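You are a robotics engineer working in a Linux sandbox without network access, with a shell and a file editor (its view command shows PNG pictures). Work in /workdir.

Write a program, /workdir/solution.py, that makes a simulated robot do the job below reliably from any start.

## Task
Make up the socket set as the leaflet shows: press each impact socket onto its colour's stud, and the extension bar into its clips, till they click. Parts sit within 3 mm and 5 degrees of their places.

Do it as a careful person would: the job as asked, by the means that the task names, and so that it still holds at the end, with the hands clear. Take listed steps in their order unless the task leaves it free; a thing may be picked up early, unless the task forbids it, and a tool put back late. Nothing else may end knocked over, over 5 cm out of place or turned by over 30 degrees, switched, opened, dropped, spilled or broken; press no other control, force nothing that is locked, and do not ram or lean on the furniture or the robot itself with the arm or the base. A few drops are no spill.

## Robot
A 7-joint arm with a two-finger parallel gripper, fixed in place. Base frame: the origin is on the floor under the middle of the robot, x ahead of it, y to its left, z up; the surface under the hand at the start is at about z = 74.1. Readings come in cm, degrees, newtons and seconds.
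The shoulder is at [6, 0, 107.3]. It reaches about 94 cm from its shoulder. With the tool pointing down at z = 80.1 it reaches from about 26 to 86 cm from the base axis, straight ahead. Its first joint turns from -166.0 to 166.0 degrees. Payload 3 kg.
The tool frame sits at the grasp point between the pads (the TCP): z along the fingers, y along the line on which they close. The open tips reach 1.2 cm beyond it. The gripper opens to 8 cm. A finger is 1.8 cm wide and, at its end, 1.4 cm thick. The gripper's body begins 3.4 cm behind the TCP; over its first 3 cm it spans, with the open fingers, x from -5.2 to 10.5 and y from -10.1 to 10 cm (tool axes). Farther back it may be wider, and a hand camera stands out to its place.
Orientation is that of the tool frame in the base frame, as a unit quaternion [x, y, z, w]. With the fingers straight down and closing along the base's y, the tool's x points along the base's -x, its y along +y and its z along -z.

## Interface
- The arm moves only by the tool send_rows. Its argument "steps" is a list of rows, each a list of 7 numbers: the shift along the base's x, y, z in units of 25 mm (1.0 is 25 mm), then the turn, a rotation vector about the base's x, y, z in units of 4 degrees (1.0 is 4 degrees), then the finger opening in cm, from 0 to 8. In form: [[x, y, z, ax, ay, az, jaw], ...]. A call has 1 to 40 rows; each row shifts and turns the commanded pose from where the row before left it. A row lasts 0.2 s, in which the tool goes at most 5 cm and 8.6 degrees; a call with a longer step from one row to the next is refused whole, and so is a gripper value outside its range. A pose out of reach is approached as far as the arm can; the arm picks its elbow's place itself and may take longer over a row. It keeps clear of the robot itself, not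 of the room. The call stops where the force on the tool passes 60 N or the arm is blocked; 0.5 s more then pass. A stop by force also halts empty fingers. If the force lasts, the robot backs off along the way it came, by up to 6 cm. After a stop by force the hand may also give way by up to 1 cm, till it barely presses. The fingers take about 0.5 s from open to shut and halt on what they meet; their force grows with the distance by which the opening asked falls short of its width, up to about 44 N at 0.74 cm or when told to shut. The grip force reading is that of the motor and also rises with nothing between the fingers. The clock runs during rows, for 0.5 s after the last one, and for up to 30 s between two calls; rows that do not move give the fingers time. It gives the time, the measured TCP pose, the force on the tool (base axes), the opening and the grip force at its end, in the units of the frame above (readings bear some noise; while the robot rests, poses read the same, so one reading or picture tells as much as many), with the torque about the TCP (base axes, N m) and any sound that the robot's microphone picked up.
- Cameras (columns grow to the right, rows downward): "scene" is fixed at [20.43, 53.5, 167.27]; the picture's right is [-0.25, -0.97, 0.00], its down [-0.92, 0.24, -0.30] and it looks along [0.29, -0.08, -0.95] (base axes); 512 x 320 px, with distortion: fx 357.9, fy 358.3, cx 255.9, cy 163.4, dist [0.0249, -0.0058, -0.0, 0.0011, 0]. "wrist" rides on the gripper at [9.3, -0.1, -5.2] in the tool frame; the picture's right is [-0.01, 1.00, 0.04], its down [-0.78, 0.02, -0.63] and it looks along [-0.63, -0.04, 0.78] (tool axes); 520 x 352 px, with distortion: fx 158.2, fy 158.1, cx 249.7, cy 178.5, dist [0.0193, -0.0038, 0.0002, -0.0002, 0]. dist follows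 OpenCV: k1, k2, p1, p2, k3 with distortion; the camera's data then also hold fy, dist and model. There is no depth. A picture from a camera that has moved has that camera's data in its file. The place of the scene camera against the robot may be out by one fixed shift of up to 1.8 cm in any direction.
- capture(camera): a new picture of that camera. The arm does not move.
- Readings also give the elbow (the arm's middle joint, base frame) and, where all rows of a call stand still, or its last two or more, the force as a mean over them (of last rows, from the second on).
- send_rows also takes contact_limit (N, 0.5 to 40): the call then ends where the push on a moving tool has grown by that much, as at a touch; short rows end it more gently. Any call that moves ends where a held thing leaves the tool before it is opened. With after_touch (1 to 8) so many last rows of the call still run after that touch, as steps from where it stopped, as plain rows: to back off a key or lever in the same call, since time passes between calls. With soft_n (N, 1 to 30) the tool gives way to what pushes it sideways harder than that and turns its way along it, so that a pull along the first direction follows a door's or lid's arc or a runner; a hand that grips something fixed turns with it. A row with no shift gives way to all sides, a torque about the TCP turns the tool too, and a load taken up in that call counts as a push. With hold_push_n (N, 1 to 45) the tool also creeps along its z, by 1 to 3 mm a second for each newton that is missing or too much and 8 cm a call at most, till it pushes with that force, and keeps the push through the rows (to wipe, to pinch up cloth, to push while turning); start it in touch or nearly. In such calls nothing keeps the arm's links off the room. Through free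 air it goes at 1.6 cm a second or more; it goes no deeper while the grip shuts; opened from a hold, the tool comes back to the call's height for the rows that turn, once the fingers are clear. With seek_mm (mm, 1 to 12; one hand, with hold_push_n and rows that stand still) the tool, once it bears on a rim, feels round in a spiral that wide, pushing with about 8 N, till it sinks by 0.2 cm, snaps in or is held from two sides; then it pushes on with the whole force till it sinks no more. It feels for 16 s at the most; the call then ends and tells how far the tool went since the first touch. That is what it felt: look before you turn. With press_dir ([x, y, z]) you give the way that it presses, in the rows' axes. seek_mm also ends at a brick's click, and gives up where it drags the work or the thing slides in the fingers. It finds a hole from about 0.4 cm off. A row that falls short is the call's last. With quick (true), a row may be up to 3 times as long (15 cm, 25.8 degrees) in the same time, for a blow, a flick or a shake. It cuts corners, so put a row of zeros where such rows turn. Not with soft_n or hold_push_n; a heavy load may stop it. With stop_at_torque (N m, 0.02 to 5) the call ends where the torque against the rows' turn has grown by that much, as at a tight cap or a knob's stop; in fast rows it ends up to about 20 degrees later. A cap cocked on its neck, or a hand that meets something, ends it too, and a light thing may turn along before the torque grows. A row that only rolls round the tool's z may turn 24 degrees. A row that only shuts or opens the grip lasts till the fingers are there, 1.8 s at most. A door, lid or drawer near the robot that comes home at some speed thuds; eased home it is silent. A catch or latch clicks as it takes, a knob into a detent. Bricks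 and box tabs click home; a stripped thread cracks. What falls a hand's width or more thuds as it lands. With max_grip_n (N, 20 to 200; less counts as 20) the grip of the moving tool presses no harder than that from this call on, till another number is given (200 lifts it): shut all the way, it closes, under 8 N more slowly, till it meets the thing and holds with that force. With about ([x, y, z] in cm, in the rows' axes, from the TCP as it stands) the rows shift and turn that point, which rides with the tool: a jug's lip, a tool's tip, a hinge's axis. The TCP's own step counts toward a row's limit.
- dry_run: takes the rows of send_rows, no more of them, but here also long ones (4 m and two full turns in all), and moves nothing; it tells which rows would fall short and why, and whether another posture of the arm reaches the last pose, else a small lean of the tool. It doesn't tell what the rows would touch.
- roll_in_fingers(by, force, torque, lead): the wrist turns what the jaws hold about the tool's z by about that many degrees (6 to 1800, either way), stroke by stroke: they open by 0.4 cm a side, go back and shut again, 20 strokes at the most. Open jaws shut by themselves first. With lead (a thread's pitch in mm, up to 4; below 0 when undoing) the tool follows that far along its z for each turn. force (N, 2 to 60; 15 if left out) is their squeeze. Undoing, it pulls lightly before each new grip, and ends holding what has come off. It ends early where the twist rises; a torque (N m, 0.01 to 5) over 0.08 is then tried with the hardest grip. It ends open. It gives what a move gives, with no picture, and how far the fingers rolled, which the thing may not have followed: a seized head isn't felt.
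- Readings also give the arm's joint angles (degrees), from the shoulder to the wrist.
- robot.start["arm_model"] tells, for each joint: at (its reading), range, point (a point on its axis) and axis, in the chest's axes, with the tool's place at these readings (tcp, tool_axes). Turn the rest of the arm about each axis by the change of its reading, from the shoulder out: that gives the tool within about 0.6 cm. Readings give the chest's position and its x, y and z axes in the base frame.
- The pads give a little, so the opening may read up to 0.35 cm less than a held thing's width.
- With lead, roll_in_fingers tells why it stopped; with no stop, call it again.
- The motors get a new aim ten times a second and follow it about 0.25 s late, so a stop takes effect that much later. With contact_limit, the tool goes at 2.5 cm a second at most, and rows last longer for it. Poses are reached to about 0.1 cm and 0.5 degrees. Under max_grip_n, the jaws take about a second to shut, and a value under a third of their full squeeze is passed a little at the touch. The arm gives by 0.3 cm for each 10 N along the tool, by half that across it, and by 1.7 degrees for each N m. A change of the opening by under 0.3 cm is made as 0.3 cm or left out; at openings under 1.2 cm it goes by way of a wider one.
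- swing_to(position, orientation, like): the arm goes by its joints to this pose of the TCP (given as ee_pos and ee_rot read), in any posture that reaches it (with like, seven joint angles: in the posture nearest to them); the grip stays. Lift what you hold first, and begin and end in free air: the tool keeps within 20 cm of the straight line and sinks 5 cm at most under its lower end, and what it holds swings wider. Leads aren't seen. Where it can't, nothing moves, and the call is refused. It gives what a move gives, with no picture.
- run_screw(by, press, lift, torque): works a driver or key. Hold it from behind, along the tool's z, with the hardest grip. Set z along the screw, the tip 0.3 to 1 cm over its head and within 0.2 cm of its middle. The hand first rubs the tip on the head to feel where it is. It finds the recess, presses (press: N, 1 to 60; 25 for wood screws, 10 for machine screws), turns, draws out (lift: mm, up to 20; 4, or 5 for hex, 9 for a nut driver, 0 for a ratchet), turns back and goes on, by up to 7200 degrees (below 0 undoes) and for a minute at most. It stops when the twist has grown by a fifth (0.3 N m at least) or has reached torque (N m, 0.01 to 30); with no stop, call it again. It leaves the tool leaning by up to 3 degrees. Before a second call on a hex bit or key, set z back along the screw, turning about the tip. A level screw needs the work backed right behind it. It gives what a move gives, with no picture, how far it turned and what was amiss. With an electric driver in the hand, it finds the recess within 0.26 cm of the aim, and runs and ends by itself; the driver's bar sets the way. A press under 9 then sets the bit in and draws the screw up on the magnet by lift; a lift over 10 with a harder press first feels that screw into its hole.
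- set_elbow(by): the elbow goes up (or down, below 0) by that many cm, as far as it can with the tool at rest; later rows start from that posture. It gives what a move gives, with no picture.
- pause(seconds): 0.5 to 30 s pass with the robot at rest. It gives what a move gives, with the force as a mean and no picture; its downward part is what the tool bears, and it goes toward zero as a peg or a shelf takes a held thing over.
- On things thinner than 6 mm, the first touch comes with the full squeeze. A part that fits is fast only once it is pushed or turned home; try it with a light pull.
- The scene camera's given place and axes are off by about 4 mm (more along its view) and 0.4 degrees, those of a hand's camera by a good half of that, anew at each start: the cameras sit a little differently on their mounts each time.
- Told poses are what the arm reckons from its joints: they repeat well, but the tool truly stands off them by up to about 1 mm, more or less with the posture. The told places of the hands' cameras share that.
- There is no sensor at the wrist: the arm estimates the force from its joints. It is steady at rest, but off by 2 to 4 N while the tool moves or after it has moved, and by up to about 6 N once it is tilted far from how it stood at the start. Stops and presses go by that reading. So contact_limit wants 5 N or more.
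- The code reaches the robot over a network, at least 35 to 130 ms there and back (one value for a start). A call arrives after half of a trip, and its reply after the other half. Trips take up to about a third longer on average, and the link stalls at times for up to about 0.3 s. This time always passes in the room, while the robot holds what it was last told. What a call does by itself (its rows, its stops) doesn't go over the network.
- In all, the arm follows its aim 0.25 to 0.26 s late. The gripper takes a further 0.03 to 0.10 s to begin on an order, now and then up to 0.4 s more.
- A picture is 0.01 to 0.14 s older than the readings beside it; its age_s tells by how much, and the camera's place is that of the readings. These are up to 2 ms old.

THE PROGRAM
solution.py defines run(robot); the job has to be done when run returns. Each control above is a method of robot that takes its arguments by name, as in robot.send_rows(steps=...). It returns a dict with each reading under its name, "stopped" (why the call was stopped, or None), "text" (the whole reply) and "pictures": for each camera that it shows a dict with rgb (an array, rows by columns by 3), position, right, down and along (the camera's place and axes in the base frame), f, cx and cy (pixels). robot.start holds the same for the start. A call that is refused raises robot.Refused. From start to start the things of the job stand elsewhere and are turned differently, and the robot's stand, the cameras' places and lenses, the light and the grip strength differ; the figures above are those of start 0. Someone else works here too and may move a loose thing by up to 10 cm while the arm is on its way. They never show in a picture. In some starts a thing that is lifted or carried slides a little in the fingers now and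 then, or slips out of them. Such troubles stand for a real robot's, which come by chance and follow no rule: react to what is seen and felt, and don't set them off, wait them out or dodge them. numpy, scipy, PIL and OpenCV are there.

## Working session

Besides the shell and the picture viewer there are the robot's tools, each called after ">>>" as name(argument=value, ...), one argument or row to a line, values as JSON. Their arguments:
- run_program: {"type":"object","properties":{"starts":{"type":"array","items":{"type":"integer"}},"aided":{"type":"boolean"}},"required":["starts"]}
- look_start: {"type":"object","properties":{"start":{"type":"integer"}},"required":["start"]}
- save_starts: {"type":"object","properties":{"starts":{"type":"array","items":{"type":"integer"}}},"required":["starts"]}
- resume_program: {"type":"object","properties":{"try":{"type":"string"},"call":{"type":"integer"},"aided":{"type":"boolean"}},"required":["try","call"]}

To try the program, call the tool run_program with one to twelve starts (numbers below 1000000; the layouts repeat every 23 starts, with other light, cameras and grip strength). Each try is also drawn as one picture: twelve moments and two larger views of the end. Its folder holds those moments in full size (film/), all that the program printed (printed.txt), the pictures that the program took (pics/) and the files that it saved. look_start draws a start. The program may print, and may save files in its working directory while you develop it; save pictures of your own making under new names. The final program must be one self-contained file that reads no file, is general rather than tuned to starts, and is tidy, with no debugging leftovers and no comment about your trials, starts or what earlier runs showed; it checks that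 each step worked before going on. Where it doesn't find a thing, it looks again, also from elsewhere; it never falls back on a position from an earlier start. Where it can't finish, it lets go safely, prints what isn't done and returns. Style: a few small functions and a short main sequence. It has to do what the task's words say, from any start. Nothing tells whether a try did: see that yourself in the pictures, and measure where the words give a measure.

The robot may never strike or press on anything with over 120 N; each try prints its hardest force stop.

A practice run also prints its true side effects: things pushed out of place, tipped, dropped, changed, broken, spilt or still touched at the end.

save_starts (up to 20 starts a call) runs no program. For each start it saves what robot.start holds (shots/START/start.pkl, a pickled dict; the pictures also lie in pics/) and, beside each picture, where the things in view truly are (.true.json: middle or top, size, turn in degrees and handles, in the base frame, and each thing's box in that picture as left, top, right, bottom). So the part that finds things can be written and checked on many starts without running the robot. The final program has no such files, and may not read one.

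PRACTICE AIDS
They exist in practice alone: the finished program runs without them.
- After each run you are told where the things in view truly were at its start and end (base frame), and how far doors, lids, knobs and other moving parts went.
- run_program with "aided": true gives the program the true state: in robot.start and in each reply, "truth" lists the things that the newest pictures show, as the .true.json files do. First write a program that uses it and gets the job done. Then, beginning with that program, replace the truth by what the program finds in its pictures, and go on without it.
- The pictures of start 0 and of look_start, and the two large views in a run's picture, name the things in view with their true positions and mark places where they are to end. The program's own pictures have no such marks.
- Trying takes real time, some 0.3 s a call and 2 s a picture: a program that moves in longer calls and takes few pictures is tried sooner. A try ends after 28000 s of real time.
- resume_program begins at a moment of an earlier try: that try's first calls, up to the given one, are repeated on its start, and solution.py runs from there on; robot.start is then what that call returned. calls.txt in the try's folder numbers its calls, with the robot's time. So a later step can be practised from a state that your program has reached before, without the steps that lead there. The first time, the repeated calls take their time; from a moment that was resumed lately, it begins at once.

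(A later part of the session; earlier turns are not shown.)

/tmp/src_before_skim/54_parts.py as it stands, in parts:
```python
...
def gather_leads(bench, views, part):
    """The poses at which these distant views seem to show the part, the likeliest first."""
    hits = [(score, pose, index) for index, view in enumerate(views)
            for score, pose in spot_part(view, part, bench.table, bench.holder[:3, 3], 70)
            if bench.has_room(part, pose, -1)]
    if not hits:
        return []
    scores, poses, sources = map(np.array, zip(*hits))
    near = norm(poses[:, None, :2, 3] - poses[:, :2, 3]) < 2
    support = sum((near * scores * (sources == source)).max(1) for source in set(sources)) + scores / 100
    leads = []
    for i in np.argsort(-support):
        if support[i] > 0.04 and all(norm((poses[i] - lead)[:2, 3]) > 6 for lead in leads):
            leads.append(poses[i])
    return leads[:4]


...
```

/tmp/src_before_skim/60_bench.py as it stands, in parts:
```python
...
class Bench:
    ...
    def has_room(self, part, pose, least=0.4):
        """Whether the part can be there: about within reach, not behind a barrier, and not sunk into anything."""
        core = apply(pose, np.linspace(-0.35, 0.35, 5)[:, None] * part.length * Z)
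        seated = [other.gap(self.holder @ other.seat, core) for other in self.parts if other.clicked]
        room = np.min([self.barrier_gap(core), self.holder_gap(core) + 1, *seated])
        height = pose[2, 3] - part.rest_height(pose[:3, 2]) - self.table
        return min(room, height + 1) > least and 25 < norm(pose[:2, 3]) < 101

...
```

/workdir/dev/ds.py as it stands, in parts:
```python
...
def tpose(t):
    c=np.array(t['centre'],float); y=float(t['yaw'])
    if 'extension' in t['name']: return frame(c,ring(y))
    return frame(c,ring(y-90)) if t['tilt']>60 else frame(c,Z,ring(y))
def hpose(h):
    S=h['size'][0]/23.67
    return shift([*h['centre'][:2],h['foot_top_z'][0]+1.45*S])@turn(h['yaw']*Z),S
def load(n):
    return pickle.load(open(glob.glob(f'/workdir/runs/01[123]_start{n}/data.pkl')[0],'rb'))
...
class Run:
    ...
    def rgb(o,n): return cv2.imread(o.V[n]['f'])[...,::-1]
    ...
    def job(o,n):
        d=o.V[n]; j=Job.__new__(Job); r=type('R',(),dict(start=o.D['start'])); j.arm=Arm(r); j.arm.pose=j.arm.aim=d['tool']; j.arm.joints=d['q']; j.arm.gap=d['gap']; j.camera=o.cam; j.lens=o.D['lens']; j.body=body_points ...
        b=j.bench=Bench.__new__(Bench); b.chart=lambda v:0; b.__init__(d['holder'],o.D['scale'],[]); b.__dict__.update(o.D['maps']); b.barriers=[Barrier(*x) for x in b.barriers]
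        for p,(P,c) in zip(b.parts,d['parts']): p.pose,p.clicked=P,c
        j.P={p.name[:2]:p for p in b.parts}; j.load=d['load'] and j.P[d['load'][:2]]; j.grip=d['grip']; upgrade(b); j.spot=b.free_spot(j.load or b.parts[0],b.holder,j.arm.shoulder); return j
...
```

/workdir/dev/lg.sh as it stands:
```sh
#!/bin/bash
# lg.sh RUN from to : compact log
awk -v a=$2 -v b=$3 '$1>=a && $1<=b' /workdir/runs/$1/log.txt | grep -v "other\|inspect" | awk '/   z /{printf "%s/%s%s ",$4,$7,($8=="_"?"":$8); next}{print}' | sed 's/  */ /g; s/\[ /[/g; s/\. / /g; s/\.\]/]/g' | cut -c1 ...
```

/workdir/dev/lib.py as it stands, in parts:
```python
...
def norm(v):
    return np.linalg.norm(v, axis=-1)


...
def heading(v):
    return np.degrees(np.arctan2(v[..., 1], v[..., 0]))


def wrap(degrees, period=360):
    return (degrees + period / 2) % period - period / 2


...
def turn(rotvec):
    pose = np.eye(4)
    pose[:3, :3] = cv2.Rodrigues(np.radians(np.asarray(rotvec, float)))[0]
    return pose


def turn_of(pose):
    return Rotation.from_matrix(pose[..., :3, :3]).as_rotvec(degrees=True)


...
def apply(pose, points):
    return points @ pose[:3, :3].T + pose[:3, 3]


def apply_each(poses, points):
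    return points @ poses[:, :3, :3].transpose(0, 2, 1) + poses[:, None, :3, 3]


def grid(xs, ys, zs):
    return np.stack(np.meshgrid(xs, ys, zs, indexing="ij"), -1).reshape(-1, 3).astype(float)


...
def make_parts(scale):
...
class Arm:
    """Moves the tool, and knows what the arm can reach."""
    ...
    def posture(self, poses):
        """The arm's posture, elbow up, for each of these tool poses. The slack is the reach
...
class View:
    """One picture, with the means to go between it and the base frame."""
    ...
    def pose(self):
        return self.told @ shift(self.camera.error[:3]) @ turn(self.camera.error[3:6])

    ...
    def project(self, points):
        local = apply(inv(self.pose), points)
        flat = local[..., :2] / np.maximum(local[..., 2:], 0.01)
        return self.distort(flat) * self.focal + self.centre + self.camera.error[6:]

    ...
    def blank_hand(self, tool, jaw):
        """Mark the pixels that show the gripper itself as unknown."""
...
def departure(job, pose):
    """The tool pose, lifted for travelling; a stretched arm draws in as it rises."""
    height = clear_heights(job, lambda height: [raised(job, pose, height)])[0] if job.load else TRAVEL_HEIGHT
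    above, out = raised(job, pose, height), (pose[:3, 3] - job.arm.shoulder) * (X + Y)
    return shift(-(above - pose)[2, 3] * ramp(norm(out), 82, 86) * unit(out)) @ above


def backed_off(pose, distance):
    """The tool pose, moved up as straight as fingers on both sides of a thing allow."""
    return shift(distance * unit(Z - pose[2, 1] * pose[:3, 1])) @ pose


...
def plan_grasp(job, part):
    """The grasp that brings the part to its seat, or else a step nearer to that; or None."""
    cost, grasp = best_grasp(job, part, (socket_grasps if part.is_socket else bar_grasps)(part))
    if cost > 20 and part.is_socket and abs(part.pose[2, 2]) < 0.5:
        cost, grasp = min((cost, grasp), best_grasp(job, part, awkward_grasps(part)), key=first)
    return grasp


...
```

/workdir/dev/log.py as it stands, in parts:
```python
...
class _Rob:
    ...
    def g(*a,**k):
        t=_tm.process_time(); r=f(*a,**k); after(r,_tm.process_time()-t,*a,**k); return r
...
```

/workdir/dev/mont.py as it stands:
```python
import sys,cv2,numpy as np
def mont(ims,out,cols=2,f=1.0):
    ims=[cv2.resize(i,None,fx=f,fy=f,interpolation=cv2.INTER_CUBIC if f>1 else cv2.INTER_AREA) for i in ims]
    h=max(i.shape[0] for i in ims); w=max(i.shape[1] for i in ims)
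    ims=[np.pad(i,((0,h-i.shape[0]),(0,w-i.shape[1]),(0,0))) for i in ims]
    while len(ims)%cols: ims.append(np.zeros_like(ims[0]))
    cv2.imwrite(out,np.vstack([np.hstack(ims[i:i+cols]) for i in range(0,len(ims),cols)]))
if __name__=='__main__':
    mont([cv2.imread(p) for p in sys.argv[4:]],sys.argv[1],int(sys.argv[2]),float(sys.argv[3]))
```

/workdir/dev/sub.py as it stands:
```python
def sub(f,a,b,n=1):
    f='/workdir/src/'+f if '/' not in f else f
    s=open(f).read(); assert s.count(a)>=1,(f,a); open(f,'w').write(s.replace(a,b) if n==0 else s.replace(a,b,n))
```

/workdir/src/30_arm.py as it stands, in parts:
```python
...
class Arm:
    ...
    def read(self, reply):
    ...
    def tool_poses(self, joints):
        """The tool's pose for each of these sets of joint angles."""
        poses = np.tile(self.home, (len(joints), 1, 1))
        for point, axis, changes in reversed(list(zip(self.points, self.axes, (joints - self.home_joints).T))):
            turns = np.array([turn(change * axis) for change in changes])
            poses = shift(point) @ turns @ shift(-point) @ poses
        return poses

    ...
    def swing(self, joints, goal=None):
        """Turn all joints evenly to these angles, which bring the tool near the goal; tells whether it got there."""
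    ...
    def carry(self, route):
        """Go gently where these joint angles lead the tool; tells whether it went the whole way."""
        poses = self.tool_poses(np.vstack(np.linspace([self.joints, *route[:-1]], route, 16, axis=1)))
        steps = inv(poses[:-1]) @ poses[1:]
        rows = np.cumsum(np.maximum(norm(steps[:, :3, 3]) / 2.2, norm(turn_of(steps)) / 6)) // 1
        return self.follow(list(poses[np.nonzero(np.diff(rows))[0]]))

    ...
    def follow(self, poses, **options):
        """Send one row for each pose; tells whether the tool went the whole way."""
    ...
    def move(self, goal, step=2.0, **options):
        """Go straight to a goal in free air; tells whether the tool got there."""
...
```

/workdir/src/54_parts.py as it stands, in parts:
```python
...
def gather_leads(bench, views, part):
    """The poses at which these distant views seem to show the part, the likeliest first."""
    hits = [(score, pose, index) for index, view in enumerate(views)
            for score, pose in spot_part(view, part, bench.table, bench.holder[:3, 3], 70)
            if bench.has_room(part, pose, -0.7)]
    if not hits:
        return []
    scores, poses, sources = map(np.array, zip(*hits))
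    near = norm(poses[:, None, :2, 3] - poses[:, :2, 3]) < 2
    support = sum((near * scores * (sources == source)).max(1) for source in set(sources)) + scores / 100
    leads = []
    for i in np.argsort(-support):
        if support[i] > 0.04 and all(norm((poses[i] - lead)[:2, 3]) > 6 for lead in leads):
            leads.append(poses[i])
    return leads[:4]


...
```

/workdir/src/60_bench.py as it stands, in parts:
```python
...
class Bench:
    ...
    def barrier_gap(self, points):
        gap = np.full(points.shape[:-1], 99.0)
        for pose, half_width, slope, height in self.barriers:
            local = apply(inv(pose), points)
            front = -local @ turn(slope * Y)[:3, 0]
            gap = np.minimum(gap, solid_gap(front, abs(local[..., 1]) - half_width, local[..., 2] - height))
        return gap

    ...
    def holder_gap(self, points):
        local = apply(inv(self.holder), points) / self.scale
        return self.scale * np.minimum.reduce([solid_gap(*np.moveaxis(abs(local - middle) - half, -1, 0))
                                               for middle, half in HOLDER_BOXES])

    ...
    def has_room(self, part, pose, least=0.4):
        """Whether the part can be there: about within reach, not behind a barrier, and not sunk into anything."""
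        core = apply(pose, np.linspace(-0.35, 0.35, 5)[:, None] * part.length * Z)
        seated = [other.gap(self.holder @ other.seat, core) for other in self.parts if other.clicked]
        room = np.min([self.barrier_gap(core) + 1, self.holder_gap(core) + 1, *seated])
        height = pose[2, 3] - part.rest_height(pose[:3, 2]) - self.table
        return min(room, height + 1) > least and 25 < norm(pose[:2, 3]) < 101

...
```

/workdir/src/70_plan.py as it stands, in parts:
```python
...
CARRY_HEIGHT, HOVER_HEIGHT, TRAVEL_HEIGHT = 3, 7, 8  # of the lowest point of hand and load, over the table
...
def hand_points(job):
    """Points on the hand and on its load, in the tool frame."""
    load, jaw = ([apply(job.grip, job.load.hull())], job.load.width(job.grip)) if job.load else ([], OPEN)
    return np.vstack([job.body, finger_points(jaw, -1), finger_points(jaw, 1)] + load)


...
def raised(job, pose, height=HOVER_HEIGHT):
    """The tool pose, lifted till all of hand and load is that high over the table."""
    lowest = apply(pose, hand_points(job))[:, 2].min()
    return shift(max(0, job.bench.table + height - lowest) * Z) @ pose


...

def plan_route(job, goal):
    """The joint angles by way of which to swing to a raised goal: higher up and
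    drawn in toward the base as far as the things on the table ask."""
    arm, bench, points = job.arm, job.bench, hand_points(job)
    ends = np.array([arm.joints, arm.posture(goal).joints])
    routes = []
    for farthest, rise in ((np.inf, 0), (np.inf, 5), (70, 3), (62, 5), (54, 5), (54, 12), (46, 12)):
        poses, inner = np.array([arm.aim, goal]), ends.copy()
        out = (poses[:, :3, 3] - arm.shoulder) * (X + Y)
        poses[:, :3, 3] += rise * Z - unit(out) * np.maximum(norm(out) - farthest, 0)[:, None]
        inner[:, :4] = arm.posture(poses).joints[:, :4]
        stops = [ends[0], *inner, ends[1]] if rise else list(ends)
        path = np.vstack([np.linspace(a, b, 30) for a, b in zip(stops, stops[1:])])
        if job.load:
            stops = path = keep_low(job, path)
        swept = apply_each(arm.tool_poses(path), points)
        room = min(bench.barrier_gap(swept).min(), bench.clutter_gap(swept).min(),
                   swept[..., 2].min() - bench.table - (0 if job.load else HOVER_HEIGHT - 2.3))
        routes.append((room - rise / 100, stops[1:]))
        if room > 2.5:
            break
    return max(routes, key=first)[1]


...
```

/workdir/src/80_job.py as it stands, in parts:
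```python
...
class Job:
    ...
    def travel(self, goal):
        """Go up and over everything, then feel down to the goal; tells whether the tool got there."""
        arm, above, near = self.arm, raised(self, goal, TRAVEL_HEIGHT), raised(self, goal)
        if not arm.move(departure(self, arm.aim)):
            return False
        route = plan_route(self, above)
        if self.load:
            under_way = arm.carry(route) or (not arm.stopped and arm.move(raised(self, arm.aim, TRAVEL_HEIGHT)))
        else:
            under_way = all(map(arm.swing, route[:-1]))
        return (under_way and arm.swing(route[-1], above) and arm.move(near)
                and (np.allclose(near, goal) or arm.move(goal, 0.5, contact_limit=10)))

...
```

View /workdir/v/a.png

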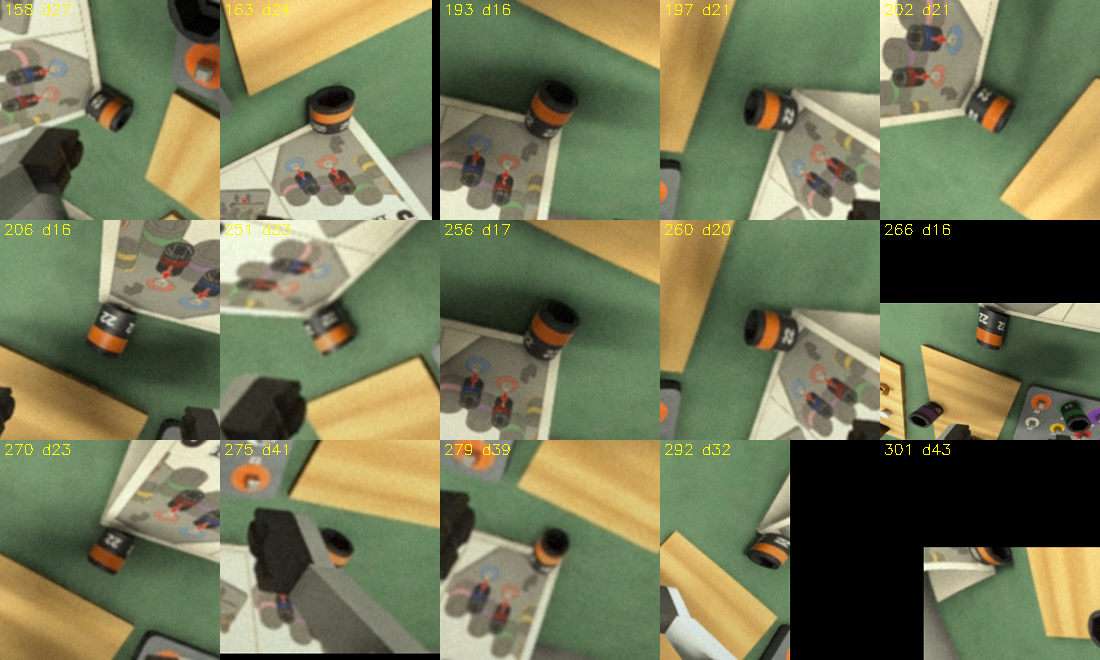

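```bash
cd /workdir/dev && python - <<'E'
from ds import *
r=Run('042_start57'); j=r.job(197); p=j.P['22']; P=tpose(r.V[197]['all'][p.name]); print(P[:3,2:].T, j.bench.has_room(p,P), j.bench.barrier_gap(apply(P, np.linspace(-0.35, 0.35, 5)[:, None] * p.length * Z)))
from sub import sub
sub('60_bench.py','room = np.min([self.barrier_gap(core), self.holder_gap(core) + 1, *seated])','room = np.min([self.barrier_gap(core) + 1, self.holder_gap(core) + 1, *seated])')
sub('54_parts.py','if bench.has_room(part, pose, -1)]','if bench.has_room(part, pose, -0.7)]')
E
cd .. && dev/build.sh dev/log.py && cd dev && python t27.py 22 22 042_start57; python - <<'E'
from ds import *
r=Run('042_start57'); j=r.job(197); p=j.P['22']; p.pose=tpose(r.V[197]['all'][p.name]); g=plan_grasp(j,p); print(g and (g.cost,g.jaw,g.grip[:3,2:].T))
E
./lg.sh 042_start42 780 1160 420 | grep -v "look\| id \|holder" | head -40
```

```text
[[ 0.96 -0.28  0.  ]
 [83.7   6.2  74.7 ]] False [2.54 1.94 1.35 0.75 0.15]
042_start57 118:0.64>0.64 143:0.49>0.49 163:0.00>0.17 197:0.00>0.23 202:0.00>0.18 206:0.00>0.25 220:0.00>0.00F 230:0.01>0.01F
(np.float64(2.4686890909475943), np.float64(4.7), array([[-0.87, -0.  ,  0.5 ],
       [ 0.33,  0.  ,  0.56]]))
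781 962 pre 0.95 [0.02 0.02 0 ] [68.2 16.1 75.7] ax[0.66 -0.75 -0.01] err[0.02 -0.08 -0.04] tilt 10
784 971 picked gap 1.59 of 1.66
786 974 !! slip
786 974 time_s: 974.3 ee_pos: [60.61, 29.6, 81.63] ee_rot: [0.419, 0.908, 0.011, 0.003] ft_force: [0.7, -1.6, 0.2] torque: [0.31, -0.12, -0.21] finger_gap: 0.0 grasp_force: 19.3 joint angles: [28.5, 33.5, -0.1, 112.0, 0.9, 33.3, 77.3] elbow: [27.38, 11.63, 129.1] joints allow a turn about the tool's z of: [70.0, -320.0] chest position: [-0.01, 0.01, 107.3] chest axes: [[1.0, 0.0001, 0.0], [-0.0001, 1.0, 0
796 982 grasp ex 1.05 jaw 3.26 [25.3 62.9 75.7 5.6 1.6 -74.5] grip [-0.2 0 0.35] [-1 -0 -0] spot [46.4 20.4 73.06] 0.25
801 988 pre 0.86 [0.14 -0.2 -0.02] [63 26.8 75.3] ax[0.65 -0.75 -0.1 ] err[0.07 -0.05 -0.06] tilt 6
804 997 picked gap 1.59 of 1.66
810 1004 hand 0.94 [-0.3 -0 0.08] ang 0.17 roll -29.21 [53.2 36.8 81.2] ax[0.64 -0.77 0.01] err[0.3 -0.32 0.01] tilt 4
78.23/-1 78.03/-0 77.82/-2 77.71/-1 77.49/-1 77.39/-0 77.22/-1 77.08/-1 76.91/-2 76.71/-1 76.63/-2 76.59/2 76.58/6 76.58/9 76.55/12 76.55/14 76.41/16 76.41/18 76.41/18 76.37/21 76.37/22 76.37/22 76.37/24 76.36/25 76.36/25 76.05/19 81.31/1 79.54/2 79.44/2 79.24/3 79.14/0 78.97/2 78.76/1 78.63/2 78.50/2 78.28/2 78.21/3 78.21/5 78.21/10 78.21/11 78.20/16 78.19/16 78.20/20 78.20/20 78.20/21 78.20/23 78.18/26 78.18/25 78.
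81.26/1 79.59/1 79.44/0 79.29/1 79.08/1 78.99/0 78.76/1 78.66/1 78.45/2 78.33/1 78.22/4 78.22/6 78.23/8 78.22/10 78.19/14 78.19/17 78.19/19 78.19/20 78.18/23 78.18/26 78.18/26 78.18/26 78.18/30 78.18/29 78.18/31 78.18/31 78.18/32 78.18/34 78.18/34 78.18/36 78.18/36 78.18/38 78.18/40 78.18/40 78.18/42 78.18/43 78.18/44 78.18/45 78.18/45 78.18/47 78.18/47 78.18/49 990 1151 !! press_home ex False False
81.31/2 79.63/2 79.41/1 79.26/2 79.13/2 78.93/2 78.79/2 78.61/2 78.49/3 78.28/2 78.22/3 78.22/7 78.22/10 78.20/12 78.20/16 78.21/17 78.21/21 78.21/23 78.21/23 78.21/25 78.21/27 78.21/29 78.21/29 78.21/31 78.20/30 78.20/32 78.19/34 78.19/34 78.19/36 78.19/36 78.19/37 78.19/39 78.19/39 78.19/42 78.19/41 78.19/43 78.19/44 78.19/45 78.19/47 78.19/46 78.19/48 78.19/48 78.18/50 78.18/52 1066 1211 !! press_home ex False Fal
1066 1211 pressed [38.78 59.82 76.66 0.02 0.21 -88.98]
1083 1232 grasp ex 4.78 jaw 3.26 [39.4 60 76.8 0.1 0 -89.8] grip [-0.2 0 0.65] [-1 -0 -0] spot [46.4 20.4 73.06] 0.26
1089 1244 pre 0.97 [0.09 -0.13 -0 ] [52.5 37.9 76.2] ax[0.64 -0.77 -0 ] err[-0.04 0.09 -0.05] tilt 11
1092 1253 picked gap 1.61 of 1.66
1098 1258 hand 0.85 [-0.1 -0.02 -0.15] ang 0.82 roll 14.19 [53 37 81.5] ax[0.63 -0.77 -0.01] err[0 -0.04 -0.03] tilt 11
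81.74/-2 78.36/-0 78.12/-1 77.94/-1 77.81/-0 77.58/-1 77.51/-1 77.34/-2 77.23/-3 77.02/-3 76.85/-1 76.74/-1 76.65/1 76.63/4 76.60/7 76.60/10 76.60/14 76.59/16 76.58/18 76.50/19 76.45/19 76.43/19 76.25/17 76.22/18 81.31/2 79.58/2 79.40/1 79.28/2 79.04/-0 78.97/2 78.75/3 78.64/2 78.50/1 78.28/1 78.20/3 78.20/6 78.22/10 78.22/13 78.23/15 78.23/17 78.23/19 78.23/19 78.22/23 78.23/24snap 1151 1304 !! press_home ex True Tr
1151 1304 pressed [38.6 59.9 76.73 -0.8 -0.58 -88.9 ]
1151 1304 FITTED extension bar 13.48
1154 1308 final tilts [('ex', 5)]
1154 1308 cpu 96.91
```

```bash
cd /workdir/dev; ./lg.sh 042_start44 215 280 520 | grep -v "look\| id \|holder" | head; echo; ./lg.sh 042_start60 150 175 120 | grep  " id "; ./lg.sh 042_start60 495 560 330 | grep -v "look\| id " | head -24; echo;  ./lg.sh 042_start53 88 190 330 | grep -v "look\|holder\|time_s" | head -24
```

```text
223 296 grasp 27 0.24 jaw 5.32 [16.9 66 77.8 0 0.4 -63.2] grip [0 0 1.24] [-0 0 -1] spot [52 16.8 73.79] 0.46
227 302 pre 0.95 [-0 -0.02 0.02] [69.1 19.1 76.6] ax[0.01 0 1 ] err[-0.09 -0.06 -0.03] tilt 0
230 311 picked gap 3.72 of 3.72
236 319 hand 0.94 [-0.02 0.01 -0.04] ang 0.18 roll -0.58 [70.5 -16.9 82.8] ax[0 -0 1] err[-0.08 -0 0.07] tilt 0
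83.97/1 79.84/0 79.66/1 79.48/-0 79.33/1 79.25/4 79.19/5 78.95/3 78.91/6 78.90/7 78.80/10 78.76/11 78.75/13 78.69/16 78.33/11snap 255 338 pressed [-14.7 66.75 78.33 0.13 0.13 -91.7 ]
255 338 FITTED 27 mm socket 3.99
263 347 grasp 17 3.34 jaw 4.02 [-4.2 41.9 75.7 -11.6 -17.8 -33.1] grip [-0.87 -0 0.95] [0.94 0 -0.34] spot [52 16 73.79] 1.44
269 358 pre 0.86 [0.02 -0.04 -0.03] [48.7 -3.8 75.1] ax[-0.79 0.61 -0.02] err[-0.1 -0 0.09] tilt 90
272 367 picked gap 2.36 of 2.42
275 375 !! STOP passed its limit at 72 N (th

157 196 id 30 1 0.01 [64.9 14.1 75.9] ax[-0.69 -0.71 0.17] err[32.52 -54.28 -0.92] tilt 0
161 201 id 30 2 0.00 [64.7 13.7 75.8] ax[0.39 0.91 -0.11] err[32.26 -54.73 -0.98] tilt 0
161 201 id 30 1 0.00 [64.3 15.1 76.9] ax[-0.02 -0.95 -0.3 ] err[31.91 -53.34 0.05] tilt 0
166 209 id 30 1 0.58 [32.4 68.4 76.8] ax[-0 0.01 1 ] err[0.02 0 0.01] tilt 0
170 214 id 30 2 0.64 [32.4 68.4 76.8] ax[0 0.01 1 ] err[-0.01 0.02 -0 ] tilt 0
495 664 !! slip
495 664 time_s: 663.6 ee_pos: [42.41, 44.16, 81.11] ee_rot: [-0.371, 0.929, -0.005, -0.006] ft_force: [-1.2, -1.8, 1.9] torque: [-0.01, 0.0, 0.08] finger_gap: 0.0 grasp_force: 23.6 joint angles: [52.6, 28.7, -2.0, 121.2, 1.6, 31.0, 5.9] elbow: [19.81, 17.6, 131.1] joints allow a turn about the tool's z of: [150.0, -250.0] chest 
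505 673 grasp 21 0.18 jaw 4.64 [54.8 53.1 77 0.6 0.2 -91.1] grip [0 0 1.21] [-0 -0 -1] spot [31.2 42 73.87] 0.92
510 680 pre 0.93 [0.01 -0.02 0.01] [36.6 43.4 75.8] ax[0.01 -0 1 ] err[-0.02 0.03 -0.01] tilt 0
513 689 picked gap 3.08 of 3.04
519 696 hand 0.94 [-0.08 -0.03 -0.23] ang 0.84 roll -0.10 [62.3 40.1 83 ] ax[-0.01 -0.01 1 ] err[-0.03 0.03 -0.02] tilt 1
519 696 holder 0.94 [0.04 -0 ] yaw -42.25 [-0.05 -0.01] -42.00
519 696 holder 0.94 [0.04 -0 ] yaw -42.25 [-0.05 -0 ] -42.00
83.79/-1 521 700 !! STOP changed by as much as was as
521 700 time_s: 699.6 ee_pos: [62.28, 40.17, 80.25] ee_rot: [-0.156, 0.988, -0.005, -0.003] ft_force: [1.3, -1.2, 1.2] torque: [0.12, 0.08, 0.04] finger_gap: 3.06 grasp_force: 29.0 joint angles: [35.2, 45.6, 0.5, 91.5, -1.1, 43.4, 18.4] elbow: [29.12, 16.4, 123.49] joints allow a turn about the tool's z of: [120.0, -250.0] chest
522 701 !! noentry 78.23
527 705 hand 0.50 [-0.04 -0.02 0.17] ang 2.02 roll -15.52 [62.3 40.1 82.6] ax[-0.03 -0 1 ] err[-0.13 -0.08 1.42] tilt 2
527 705 hand 0.57 [-0.21 -0 0 ] ang 15.20 roll -12.01 [62.4 40.2 82.8] ax[-0.26 -0.01 0.97] err[0.02 -0.01 1.58] tilt 2
527 705 hand 0.51 [1.11 0.09 -0.66] ang 20.38 roll -2.32 [61.1 39.9 83.5] ax[0.35 0.06 0.94] err[-1.26 -0.32 2.25] tilt 2
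527 705 hand 0.50 [-0.09 -0.01 0.97] ang 9.97 roll -2.27 [62.3 40.1 81.8] ax[0.16 0.07 0.98] err[-0.09 -0.07 0.61] tilt 2
527 705 hand 0.55 [-0.19 -0.01 -0.02] ang 15.33 roll -16.08 [62.4 40.2 82.8] ax[-0.26 -0.02 0.97] err[-0 -0.02 1.6 ] tilt 2
527 705 hand 0.57 [-0.35 0.02 1.11] ang 22.31 roll -16.30 [62.5 40.2 81.7] ax[0.35 0.16 0.92] err[0.14 0.04 0.47] tilt 2
527 705 hand 0.90 [-0.17 -0.01 1.62] ang 1.59 roll 0.21 [62.4 40.2 81.2] ax[0.02 0.02 1 ] err[-0.03 -0.05 -0.04] tilt 2
527 705 hand 0.56 [-0.15 -0.02 1.13] ang 9.88 roll -25.21 [62.4 40.1 81.7] ax[-0.17 -0.04 0.99] err[-0.03 -0.06 0.46] tilt 2
527 705 hand 0.90 [-0.17 -0.01 1.62] ang 1.59 roll 0.18 [62.4 40.2 81.2] ax[0.02 0.02 1 ] err[-0.03 -0.05 -0.04] tilt 2
527 705 holder 0.93 [0.02 -0.03] yaw -42.25 [-0.02 -0.04] -42.00
527 705 holder 0.93 [0.02 -0.03] yaw -42.25 [-0.02 -0.04] -42.00
81.23/-1 81.12/-1 80.98/-1 80.82/-2 80.71/1 80.59/2 80.43/0 80.36/3 80.32/4 80.27/6 80.19/7 79.92/6snap 544 723 pressed [35.56 68.82 79.85 -0.45 -0.95 -17.92]
544 723 FITTED 21 mm socket 13.34

 90 141 picked gap 3.35 of 3.28
 96 147 hand 0.98 [-0.07 0.01 -0.03] ang 0.27 roll 2.77 [65.3 13.7 82.3] ax[0 0 1] err[-0.07 0.04 -0 ] tilt 0
79.20/-4 79.06/-2 78.91/-2 78.79/-3 78.65/-1 78.47/-0 78.42/0 78.31/2 78.27/3 78.19/4 77.97/6 77.87/7snap 113 164 pressed [12.94 60.93 77.84 0.25 -0.09 91.41]
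113 164 FITTED 24 mm socket 13.43
117 168 id 22 1 0.61 [77.6 -0.6 75.2] ax[0.01 0.02 1 ] err[0.05 0.1 -0.03] tilt 0
122 175 id 22 2 0.45 [77.5 -0.6 75.2] ax[0.01 0 1 ] err[0.03 0.07 0.02] tilt 0
122 175 grasp 22 0.24 jaw 4.61 [-0.5 71.6 76.3 -0.3 0.6 -24.6] grip [0 0 1.11] [0 -0 -1] spot [62.8 -10.4 74.26] 0.51
127 183 pre 0.88 [0.02 -0 -0.02] [77.5 -0.6 75.2] ax[0.01 0 1 ] err[0.03 0.07 0.02] tilt 0
130 192 !! slip
132 194 !! nopick 22
136 198 id 22 1 0.45 [77.6 -0.7 75.1] ax[0.01 -0 1 ] err[0.05 0.02 -0.1 ] tilt 0
141 205 id 22 2 0.44 [77.6 -0.6 75.2] ax[0.01 0 1 ] err[-0 0.05 0 ] tilt 0
141 205 grasp 22 0.86 jaw 4.61 [-0.5 71.6 76.3 -0.2 0.4 22.3] grip [0 -0 1.11] [-0 -0 -1] spot [62.8 -10.4 74.26] 0.96
146 214 pre 0.87 [0.01 0.01 -0.02] [77.6 -0.6 75.2] ax[0.01 0 1 ] err[-0 0.05 0 ] tilt 0
149 223 !! slip
151 225 !! nopick 22
155 229 id 22 1 0.33 [77.7 -0.5 75.2] ax[0.01 0.02 1 ] err[0.03 -0.01 -0.05] tilt 0
159 234 id 22 2 0.34 [77.7 -0.5 75.2] ax[0.01 0 1 ] err[0 0 -0.01] tilt 0
159 234 grasp 22 7.30 jaw 4.61 [-0.4 71.7 76.3 -0 0.8 -36.2] grip [-0 0 1.11] [-0 0 -1] spot [62.8 -10.4 74.26] 2.86
164 245 pre 0.90 [-0.03 0.01 0 ] [77.7 -0.5 75.2] ax[0.01 0 1 ] err[0 0 -0.01] tilt 0
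167 254 picked gap 3.08 of 3.01
173 262 hand 0.86 [-0.05 0.04 0 ] ang 0.29 roll -0.06 [63.8 19 82.2] ax[-0 -0 1] err[-0.01 0.03 -0.04] tilt 1
79.10/-2 78.90/-1 78.75/-1 78.61/-2 78.55/0 78.29/0 78.21/2 78.15/3 78.07/5 77.87/5 77.72/5snap 189 277 pressed [18.24 60.75 77.68 -0.08 0.28 -61.16]
189 277 FITTED 22 mm socket 18.47
```

```bash
cd /workdir/dev && ./lg.sh 042_start44 272 292 620 | head -12; sed -n '/^ *27[2-7] /p' ../runs/042_start44/calls.txt; python - <<'E'
from ds import *
r=Run('042_start44'); ns=list(r.V); a=269; b=ns[ns.index(a)+1]
j=r.job(b); arm=j.arm; s=backed_off(r.V[a]['tool'],-2.5); arm.aim=departure(j,s); arm.joints=arm.posture(arm.aim).joints
print(r.V[a]['q'], arm.joints, r.V[b]['q'])
mont([r.rgb(n)[...,::-1] for n in (a,b)],'/workdir/v/a.png',2)
E
```

```text
272 367 picked gap 2.36 of 2.42
275 375 !! STOP passed its limit at 72 N (th
275 375 time_s: 375.4 ee_pos: [41.83, 15.81, 76.39] ee_rot: [0.433, 0.747, 0.099, -0.494] ft_force: [2.8, 1.0, 1.7] torque: [-0.28, -0.07, 0.14] finger_gap: 2.38 grasp_force: 51.6 joint angles: [-45.9, 53.2, 47.3, 128.7, 3.1, 59.1, 61.9] elbow: [30.29, -16.3, 121.78] chest position: [-0.02, -0.02, 107.29] chest axes: [[1.0, 0.0001, 0.0002], [-0.0001, 1.0, 0.0001], [-0.0002, -0.0001, 1.0]] stops so far: 1,
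276 375 look [24 39 76 55 25 -84] [-46 53 47 129 3 59 62] gap 2.38
277 376 hand 0.68 [-0.28 0.03 0.01] ang 3.40 roll 19.26 [41.4 15.8 75.1] ax[0.1 0.26 0.96] err[-0.22 -0.23 -0.93] tilt 16
277 376 hand 0.57 [-0.41 -0.02 -0.43] ang 19.90 roll -35.39 [41.6 15.4 75.2] ax[-0.1 0.57 0.81] err[0.04 -0.58 -0.81] tilt 16
277 376 hand 0.69 [0 -0.04 0.6 ] ang 24.15 roll -44.07 [40.9 16.2 75 ] ax[0.37 0 0.93] err[-0.7 0.23 -0.97] tilt 16
277 376 hand 0.72 [-0.37 0.1 0.11] ang 6.08 roll 26.45 [41.4 15.8 74.9] ax[0.08 0.22 0.97] err[-0.23 -0.17 -1.08] tilt 16
277 376 hand 0.62 [-2.35 -0.01 0.33] ang 22.95 roll 7.27 [41.4 14.8 73.2] ax[-0.16 0.58 0.8 ] err[-0.19 -1.2 -2.79] tilt 16
277 376 hand 0.73 [-0.29 0.11 0.74] ang 22.74 roll -43.43 [41 16.2 74.7] ax[0.3 -0.02 0.95] err[-0.64 0.24 -1.33] tilt 16
277 376 hand 0.52 [-1.6 0.32 0.43] ang 1.67 roll 12.05 [41.5 15.5 73.7] ax[0.07 0.31 0.95] err[-0.1 -0.53 -2.31] tilt 16
277 376 hand 0.61 [-2.21 0.16 0.28] ang 22.58 roll 40.16 [41.6 15 73.3] ax[-0.24 0.49 0.84] err[-0.04 -1.05 -2.69] tilt 16
272 367.3 s send_rows
273 368.1 s send_rows
274 373.8 s send_rows
275 375.4 s swing_to
276 375.5 s capture
277 376.5 s send_rows
[ -62.6   23.9   50.3  148.5 -102.7   25.9  118.4] [ 13.24  24.24   0.   153.09  53.43 -19.75  -2.87] [-45.9  53.2  47.3 128.7   3.1  59.1  61.9]
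```

```bash
cd /workdir/dev; python - <<'E'
from ds import *
Q=[]
for d in sorted(glob.glob('/workdir/runs/04[012]_*')):
    D=pickle.load(open(d+'/data.pkl','rb'))
    r=type('R',(),dict(start=D['start'])); a=Arm(r)
    for v in D['V']:
        if 'q' in v:
            q=a.posture(v['tool']); Q.append(np.r_[v['q'],q.joints,q.slack,v['tool'][2,3]])
Q=np.array(Q); print(len(Q),np.histogram(abs(Q[:,2]),[0,5,10,20,30,45,180])[0], a.ranges.T)
print(Q[(abs(Q[:,2])>20)|(abs(Q[:,4]-Q[:,11])>40)].round().astype(int)[:30])
print(np.histogram(Q[:,10],[0,130,135,140,145,150,160])[0])
E
```

```text
2746 [2633   51   50   10    0    2] [[-164.  -99. -164.    6. -164.  -33. -209.]
 [ 164.   99.  164.  174.  164.  179.  119.]]
[[  35   39   22   92  -16   89 -167   53   37    0   92   -4   88 -175   11   88]
 [  29   36   21  100    4   78  -95   47   34    0   99   15   80 -103   14   87]
 [  13   12   25  139   58   32 -122   38   11    0  139   62   36 -123   31   88]
 [  84   53   20   68  -28   98 -114   97   51    0   69  -14   94 -121    5   87]
 [  50   34   22  104   -7   70  -65   70   32    0  104    5   70  -74   16   85]
 [  16   21   25  133  -19   29   36   43   19    0  134    0   28   23   29   84]
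 [   5   36   21  103  -27   64  -87   23   34    0  104  -14   60  -95   15   84]
 [ 133  -28  -23  166  -21   94   20  111  -26    0  167  -15   91   12   47   95]
 [  69   43  -22   89  -20   83  -39   52   41    0   88  -32   88  -31   10   88]
 [ -63   24   50  148 -103   26  118   15   22    0  152   65  -18  -13   38   80]
 [ -46   53   47  129    3   59   62    6   36    0  126   42   73   33   25   76]
 [ -35   -1  -27  150  -54   26  -74  -62   -1    0  151  -52   26  -77   38   90]]
[1794  248  205  228  161   99]
```

```bash
cd /workdir/dev && python - <<'E'
from sub import sub
sub('70_plan.py','def plan_route(job, goal):','def plan_route(job, goal, low=False):')
sub('70_plan.py','''        if job.load:
            stops = path''','''        if low:
            stops = path''')
sub('70_plan.py','(0 if job.load else HOVER_HEIGHT - 2.3)','(0 if low else HOVER_HEIGHT - 2.3)')
sub('70_plan.py','(54, 12), (46, 12)):','(54, 12), (46, 12), (54, 20)):')
s=open('../src/80_job.py').read()
a=s.index('        route = plan_route(self, above)\n'); b=s.index('                and (np.allclose(near, goal)')
s=s[:a]+'''        if self.load and not arm.carry(plan_route(self, above, low=True)):
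            if arm.stopped or not arm.move(raised(self, arm.aim, TRAVEL_HEIGHT)):
                return False
        *by_way_of, last = plan_route(self, above)
        return (all(map(arm.swing, by_way_of)) and arm.swing(last, above) and arm.move(near)
'''+s[b:]
open('../src/80_job.py','w').write(s)
sub('30_arm.py','''        return self.follow(list(poses[np.nonzero(np.diff(rows))[0]]))''','''        return self.follow([*poses[np.nonzero(np.diff(rows))[0]], poses[-1]])''')
E
cd .. && dev/build.sh dev/log.py && cd dev && python - <<'E'
from ds import *
r=Run('042_start44'); ns=list(r.V); b=ns[ns.index(276)+1]
j=r.job(b); arm=j.arm; goal=raised(j,r.V[b]['tool'],8); arm.aim=goal
from scipy.optimize import least_squares
def f(q): e=inv(goal)@arm.tool_poses(q[None])[0]; return np.r_[e[:3,3],turn_of(e)/5,(q[2]-Q3)/5]
for Q3,q0 in ((50,[-46,45,47,129,3,59,62]),(90,[-90,60,90,129,-40,59,90])):
    arm.joints=least_squares(f,np.array(q0,float)).x; route=plan_route(j,goal); st=[arm.joints]+route
    sw=apply_each(arm.tool_poses(np.vstack([np.linspace(a,b,30) for a,b in zip(st,st[1:])])),hand_points(j)); print(np.array(st).round(),sw[...,2].min()-j.bench.table)
E
```

```text
[[-14.  58.  50.  89. -38. 114.  15.]
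 [ 25.  38.   0.  92. -38. 114.  15.]
 [ 25.  38.   0.  92. -11. 102.  -7.]
 [ 24.  43.   0.  91. -11. 102.  -7.]] 7.461251600284783
[[-27.  96.  90.  84. -69. 142.  35.]
 [ 25.  28.   0.  85. -69. 142.  35.]
 [ 25.  28.   0.  85. -11. 102.  -7.]
 [ 24.  43.   0.  91. -11. 102.  -7.]] 4.660440705929702
```

```bash
cd /workdir/dev && cat > fin.py <<'E'
from ds import *
R=[]
for d in sorted(sum([glob.glob('/workdir/runs/'+a) for a in sys.argv[1:]],[])):
    D=pickle.load(open(d+'/data.pkl','rb')); T=D.get('final')
    if not T or 'FITTED extension' not in open(d+'/log.txt').read() or 'socket holder' not in T: continue
    H,S=hpose(T['socket holder']); S=D['scale']
    for p in make_parts(S):
        if p.name not in T: continue
        t=T[p.name]; e=apply(inv(H),np.array(t['centre']))-p.seat[:3,3]
        R.append((d[-11:],p.name[:2],*e,wrap(t['yaw']-T['socket holder']['yaw'],90),t['tilt']))
for bar in (0,1):
    A=np.array([r[2:] for r in R if (r[1]=='ex')==bar]); m=np.median(A,0); print(len(A),m,A.std(0),abs(A-m).max(0))
    for r in R:
        if (r[1]=='ex')==bar and (norm(np.array(r[2:5])-m[:3])>0.19 or abs(r[5])>3 or (r[6]>1 and not bar)): print(r[:2],np.array(r[2:]))
print([r[6] for r in R if r[1]=='ex']); print(T['extension bar'])
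E
python fin.py '04*' '03[134]*'
```

```text
320 [ 0.    0.   -0.02  0.    0.  ] [0.05 0.05 0.04 1.14 0.36] [0.11 0.14 0.15 4.   3.  ]
('031_start11', '21') [-0.    0.11  0.05  0.    2.  ]
('031_start11', '19') [ 0.07  0.04 -0.05  4.    0.  ]
('034_start20', '19') [0.02 0.01 0.03 1.   2.  ]
('041_start57', '21') [ 0.04  0.06 -0.05  4.    0.  ]
('042_start43', '19') [-0.06 -0.05  0.03  0.    3.  ]
('042_start53', '19') [-0.03  0.07  0.01 -2.    2.  ]
40 [ 0.01 -0.   -0.03  0.   12.  ] [ 0.07  0.04  0.05  0.32 22.31] [  0.25   0.08   0.11   1.   110.  ]
('033_start10', 'ex') [ 0.21  0.03  0.08  0.   13.  ]
('040_start41', 'ex') [ 0.26 -0.06  0.07  0.   14.  ]
[12, 11, 5, 11, 13, 12, 10, 122, 10, 12, 12, 11, 11, 10, 12, 12, 14, 101, 13, 13, 12, 11, 11, 12, 12, 12, 12, 11, 7, 21, 7, 5, 11, 11, 10, 11, 6, 34, 16, 12]
{'name': 'long extension bar', 'centre': [60.1, 8.8, 76.8], 'size': [13.0, 2.2, 2.2], 'yaw': -90.0, 'tilt': 12, 'foot_top_z': [75.5, 78.2]}
```

```bash
cd /workdir/dev && cat > t29.py <<'E'
from ds import *
R=[]
for d in sorted(sum([glob.glob('/workdir/runs/'+a) for a in sys.argv[1:]],[])):
    r=Run(d.split('/')[-1]); T=r.D.get('final'); L=open(d+'/log.txt').read().split('\n')
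    if not T or 'socket holder' not in T: continue
    for i,l in enumerate(L):
        if 'FITTED' in l and 'socket' in l:
            n=int(l.split()[0]); k=l.split()[3]; name=k+' mm socket'; m=[x for x in r.V if x<=n and r.V[x].get('load')==name]
            if not m or name not in T: continue
            m=m[-1]; h=[x.split() for x in L if x.split()[:1]==[str(m)] and ' hand ' in x]
            if not h: continue
            h=max(h,key=lambda x:float(x[3])); roll=float(h[h.index('roll')+1]); v=r.V[m]
            est=heading((v['tool']@v['grip'])[:3,0])+roll
            R.append((d[-11:],k,m,float(h[3]),roll,wrap(est-v['all'][name]['yaw'],90),wrap(T[name]['yaw']-T['socket holder']['yaw'],90),T[name]['tilt'],any('press_home' in x for x in L[i-3:i])))
A=np.array([r[3:] for r in R],float); print(len(A),A.mean(0),A.std(0),np.corrcoef(A[:,1:4].T)); print('prior err sd',(A[:,2]-A[:,1]).std())
for r in R:
    if abs(r[5])>2.4 or abs(r[6])>2.5 or r[7]>1: print(r[:3],np.array(r[3:],float))
E
python t29.py '04*' '03[134]*'
```

```text
/workdir/dev/t29.py:15: RuntimeWarning: Mean of empty slice.
  A=np.array([r[3:] for r in R],float); print(len(A),A.mean(0),A.std(0),np.corrcoef(A[:,1:4].T)); print('prior err sd',(A[:,2]-A[:,1]).std())
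numpy/_core/_methods.py:144: RuntimeWarning: invalid value encountered in scalar divide
  ret = ret.dtype.type(ret / rcount)
numpy/_core/_methods.py:222: RuntimeWarning: Degrees of freedom <= 0 for slice
  ret = _var(a, axis=axis, dtype=dtype, out=out, ddof=ddof,
numpy/_core/_methods.py:180: RuntimeWarning: invalid value encountered in divide
  arrmean = um.true_divide(arrmean, div, out=arrmean,
numpy/_core/_methods.py:214: RuntimeWarning: invalid value encountered in scalar divide
  ret = ret.dtype.type(ret / rcount)
Traceback (most recent call last):
  File "/workdir/dev/t29.py", line 15, in <module>
    A=np.array([r[3:] for r in R],float); print(len(A),A.mean(0),A.std(0),np.corrcoef(A[:,1:4].T)); print('prior err sd',(A[:,2]-A[:,1]).std())
                                                                                      ~^^^^^^^
IndexError: too many indices for array: array is 1-dimensional, but 2 were indexed
```

```bash
cd /workdir/dev && sed -i 's/==\[str(m)\]/==[str(m+1)]/' t29.py && python t29.py '04*' '03[134]*' 2>&1 | tail -40
```

```text
355 [ 0.94  0.01 -0.05  0.03  0.1   0.03] [0.05 2.36 1.04 1.15 0.36 0.18] [[ 1.    0.43 -0.21]
 [ 0.43  1.   -0.61]
 [-0.21 -0.61  1.  ]]
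prior err sd 2.1326933612866887
('031_start11', '21', 639) [ 0.92 -3.78 -0.55  0.    2.    0.  ]
('031_start11', '19', 752) [ 0.9   1.58 -1.17  4.    0.    0.  ]
('/031_start3', '24', 62) [ 1.   -1.17 -0.63 -3.    0.    0.  ]
('/031_start6', '17', 300) [ 0.87 -4.   -2.69  3.    0.    0.  ]
('/031_start6', '19', 581) [ 0.91 -5.46 -3.45  3.    1.    0.  ]
('/031_start9', '15', 460) [ 0.91 -3.76 -2.69  3.    0.    0.  ]
('034_start20', '21', 671) [ 0.95 -1.41 -1.34  3.    0.    0.  ]
('034_start20', '19', 770) [0.98 0.42 0.49 1.   2.   0.  ]
('034_start21', '17', 350) [ 0.98 -0.4   1.26 -3.    0.    0.  ]
('/034_start3', '22', 120) [ 1.   -1.15 -0.8  -3.    0.    1.  ]
('040_start41', '19', 729) [ 0.88  2.39  2.69 -1.    0.    0.  ]
('040_start42', '17', 454) [0.84 3.1  3.74 1.   0.   0.  ]
('040_start44', '24', 65) [ 0.97  2.82  3.72 -2.    0.    0.  ]
('040_start45', '15', 587) [ 0.92  2.56  2.59 -2.    0.    0.  ]
('040_start50', '21', 586) [ 0.98 -2.94 -3.32  2.    0.    0.  ]
('041_start52', '19', 765) [ 0.91  3.89  2.44 -3.    1.    0.  ]
('041_start53', '24', 101) [ 0.92  0.66  3.08 -2.    0.    0.  ]
('041_start53', '21', 445) [ 0.91  1.63  3.09 -3.    0.    0.  ]
('041_start54', '15', 411) [ 1.   -2.77 -2.48  0.    0.    0.  ]
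('041_start55', '22', 178) [ 0.92  2.66  2.62 -2.    0.    0.  ]
('041_start56', '15', 478) [ 0.95 -5.54 -2.57  2.    0.    0.  ]
('041_start57', '21', 585) [ 0.95 -0.45 -1.49  4.    0.    0.  ]
('042_start42', '24', 62) [0.97 1.17 0.3  3.   0.   0.  ]
('042_start42', '22', 126) [ 0.89  0.81  1.17 -3.    0.    0.  ]
('042_start42', '17', 384) [ 0.97 -0.27 -0.78  3.    0.    1.  ]
('042_start43', '19', 1016) [0.94 0.93 0.47 0.   3.   0.  ]
('042_start53', '19', 581) [ 0.83  5.09  2.35 -2.    2.    0.  ]
('042_start58', '21', 516) [ 0.92 -3.64 -3.2   3.    0.    0.  ]
```

```bash
cd /workdir/dev; rm -f ../v/a.png; cat > leaf.py <<'E'
from ds import *
ims=[]
for pat in sys.argv[1:]:
    r=Run(pat); ns=list(r.V); j=r.job(ns[-1]); B=max((b for b in j.bench.barriers if b.lean),key=lambda b:b.half_width)
    g=grid([0.35],np.linspace(B.half_width,-B.half_width,360),np.linspace(28,0,240)); g=apply(B.pose@turn(B.lean*Y),g).reshape(360,240,3).transpose(1,0,2)
    best=None
    for n in ns[:40]:
        v=View(dict(r.V[n]['pic'],rgb=r.rgb(n)),r.cam); v.blank_hand(r.V[n]['tool'],r.V[n]['gap']); im=v.read(v.rgb,g); uv=v.project(g)
        res=np.minimum(norm(np.gradient(uv,axis=0)),norm(np.gradient(uv,axis=1)))*np.isfinite(im[...,0])*(apply(inv(v.pose),g)[...,2]>3)
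        if best is None: best,R=np.nan_to_num(im),res
        m=res>R; best[m]=im[m]; R=np.maximum(R,res)
    ims.append(np.uint8(best[...,::-1].clip(0,255)))
mont(ims,'/workdir/v/a.png',3)
E
python leaf.py 042_start60 042_start61 042_start58 041_start55 041_start54 041_start52
```

```text
(no output)
```

View /workdir/v/a.png

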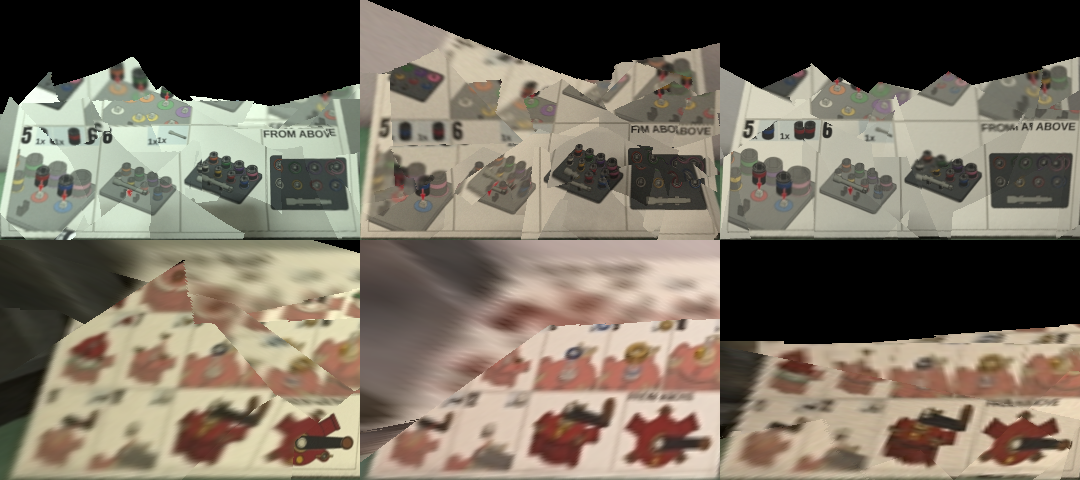

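```bash
cd /workdir/dev && rm -f ../v/a.png; sed -i 's/key=lambda b:b.half_width)/key=lambda b:-norm((b.pose-j.bench.holder)[:3,3])); print(pat,[round(b.half_width) for b in j.bench.barriers])/; s/for n in ns\[:40\]/for n in ns[:60]/' leaf.py; python leaf.py 041_start55 041_start54 041_start52 041_start56 041_start59 040_start45
```

```text
041_start55 [200, 22, 23, 200]
041_start54 [200, 21, 22, 200]
041_start52 [200, 200, 21, 21]
041_start56 [200, 19, 20, 200]
041_start59 [23, 10, 200, 200]
040_start45 [200, 21, 200]
```

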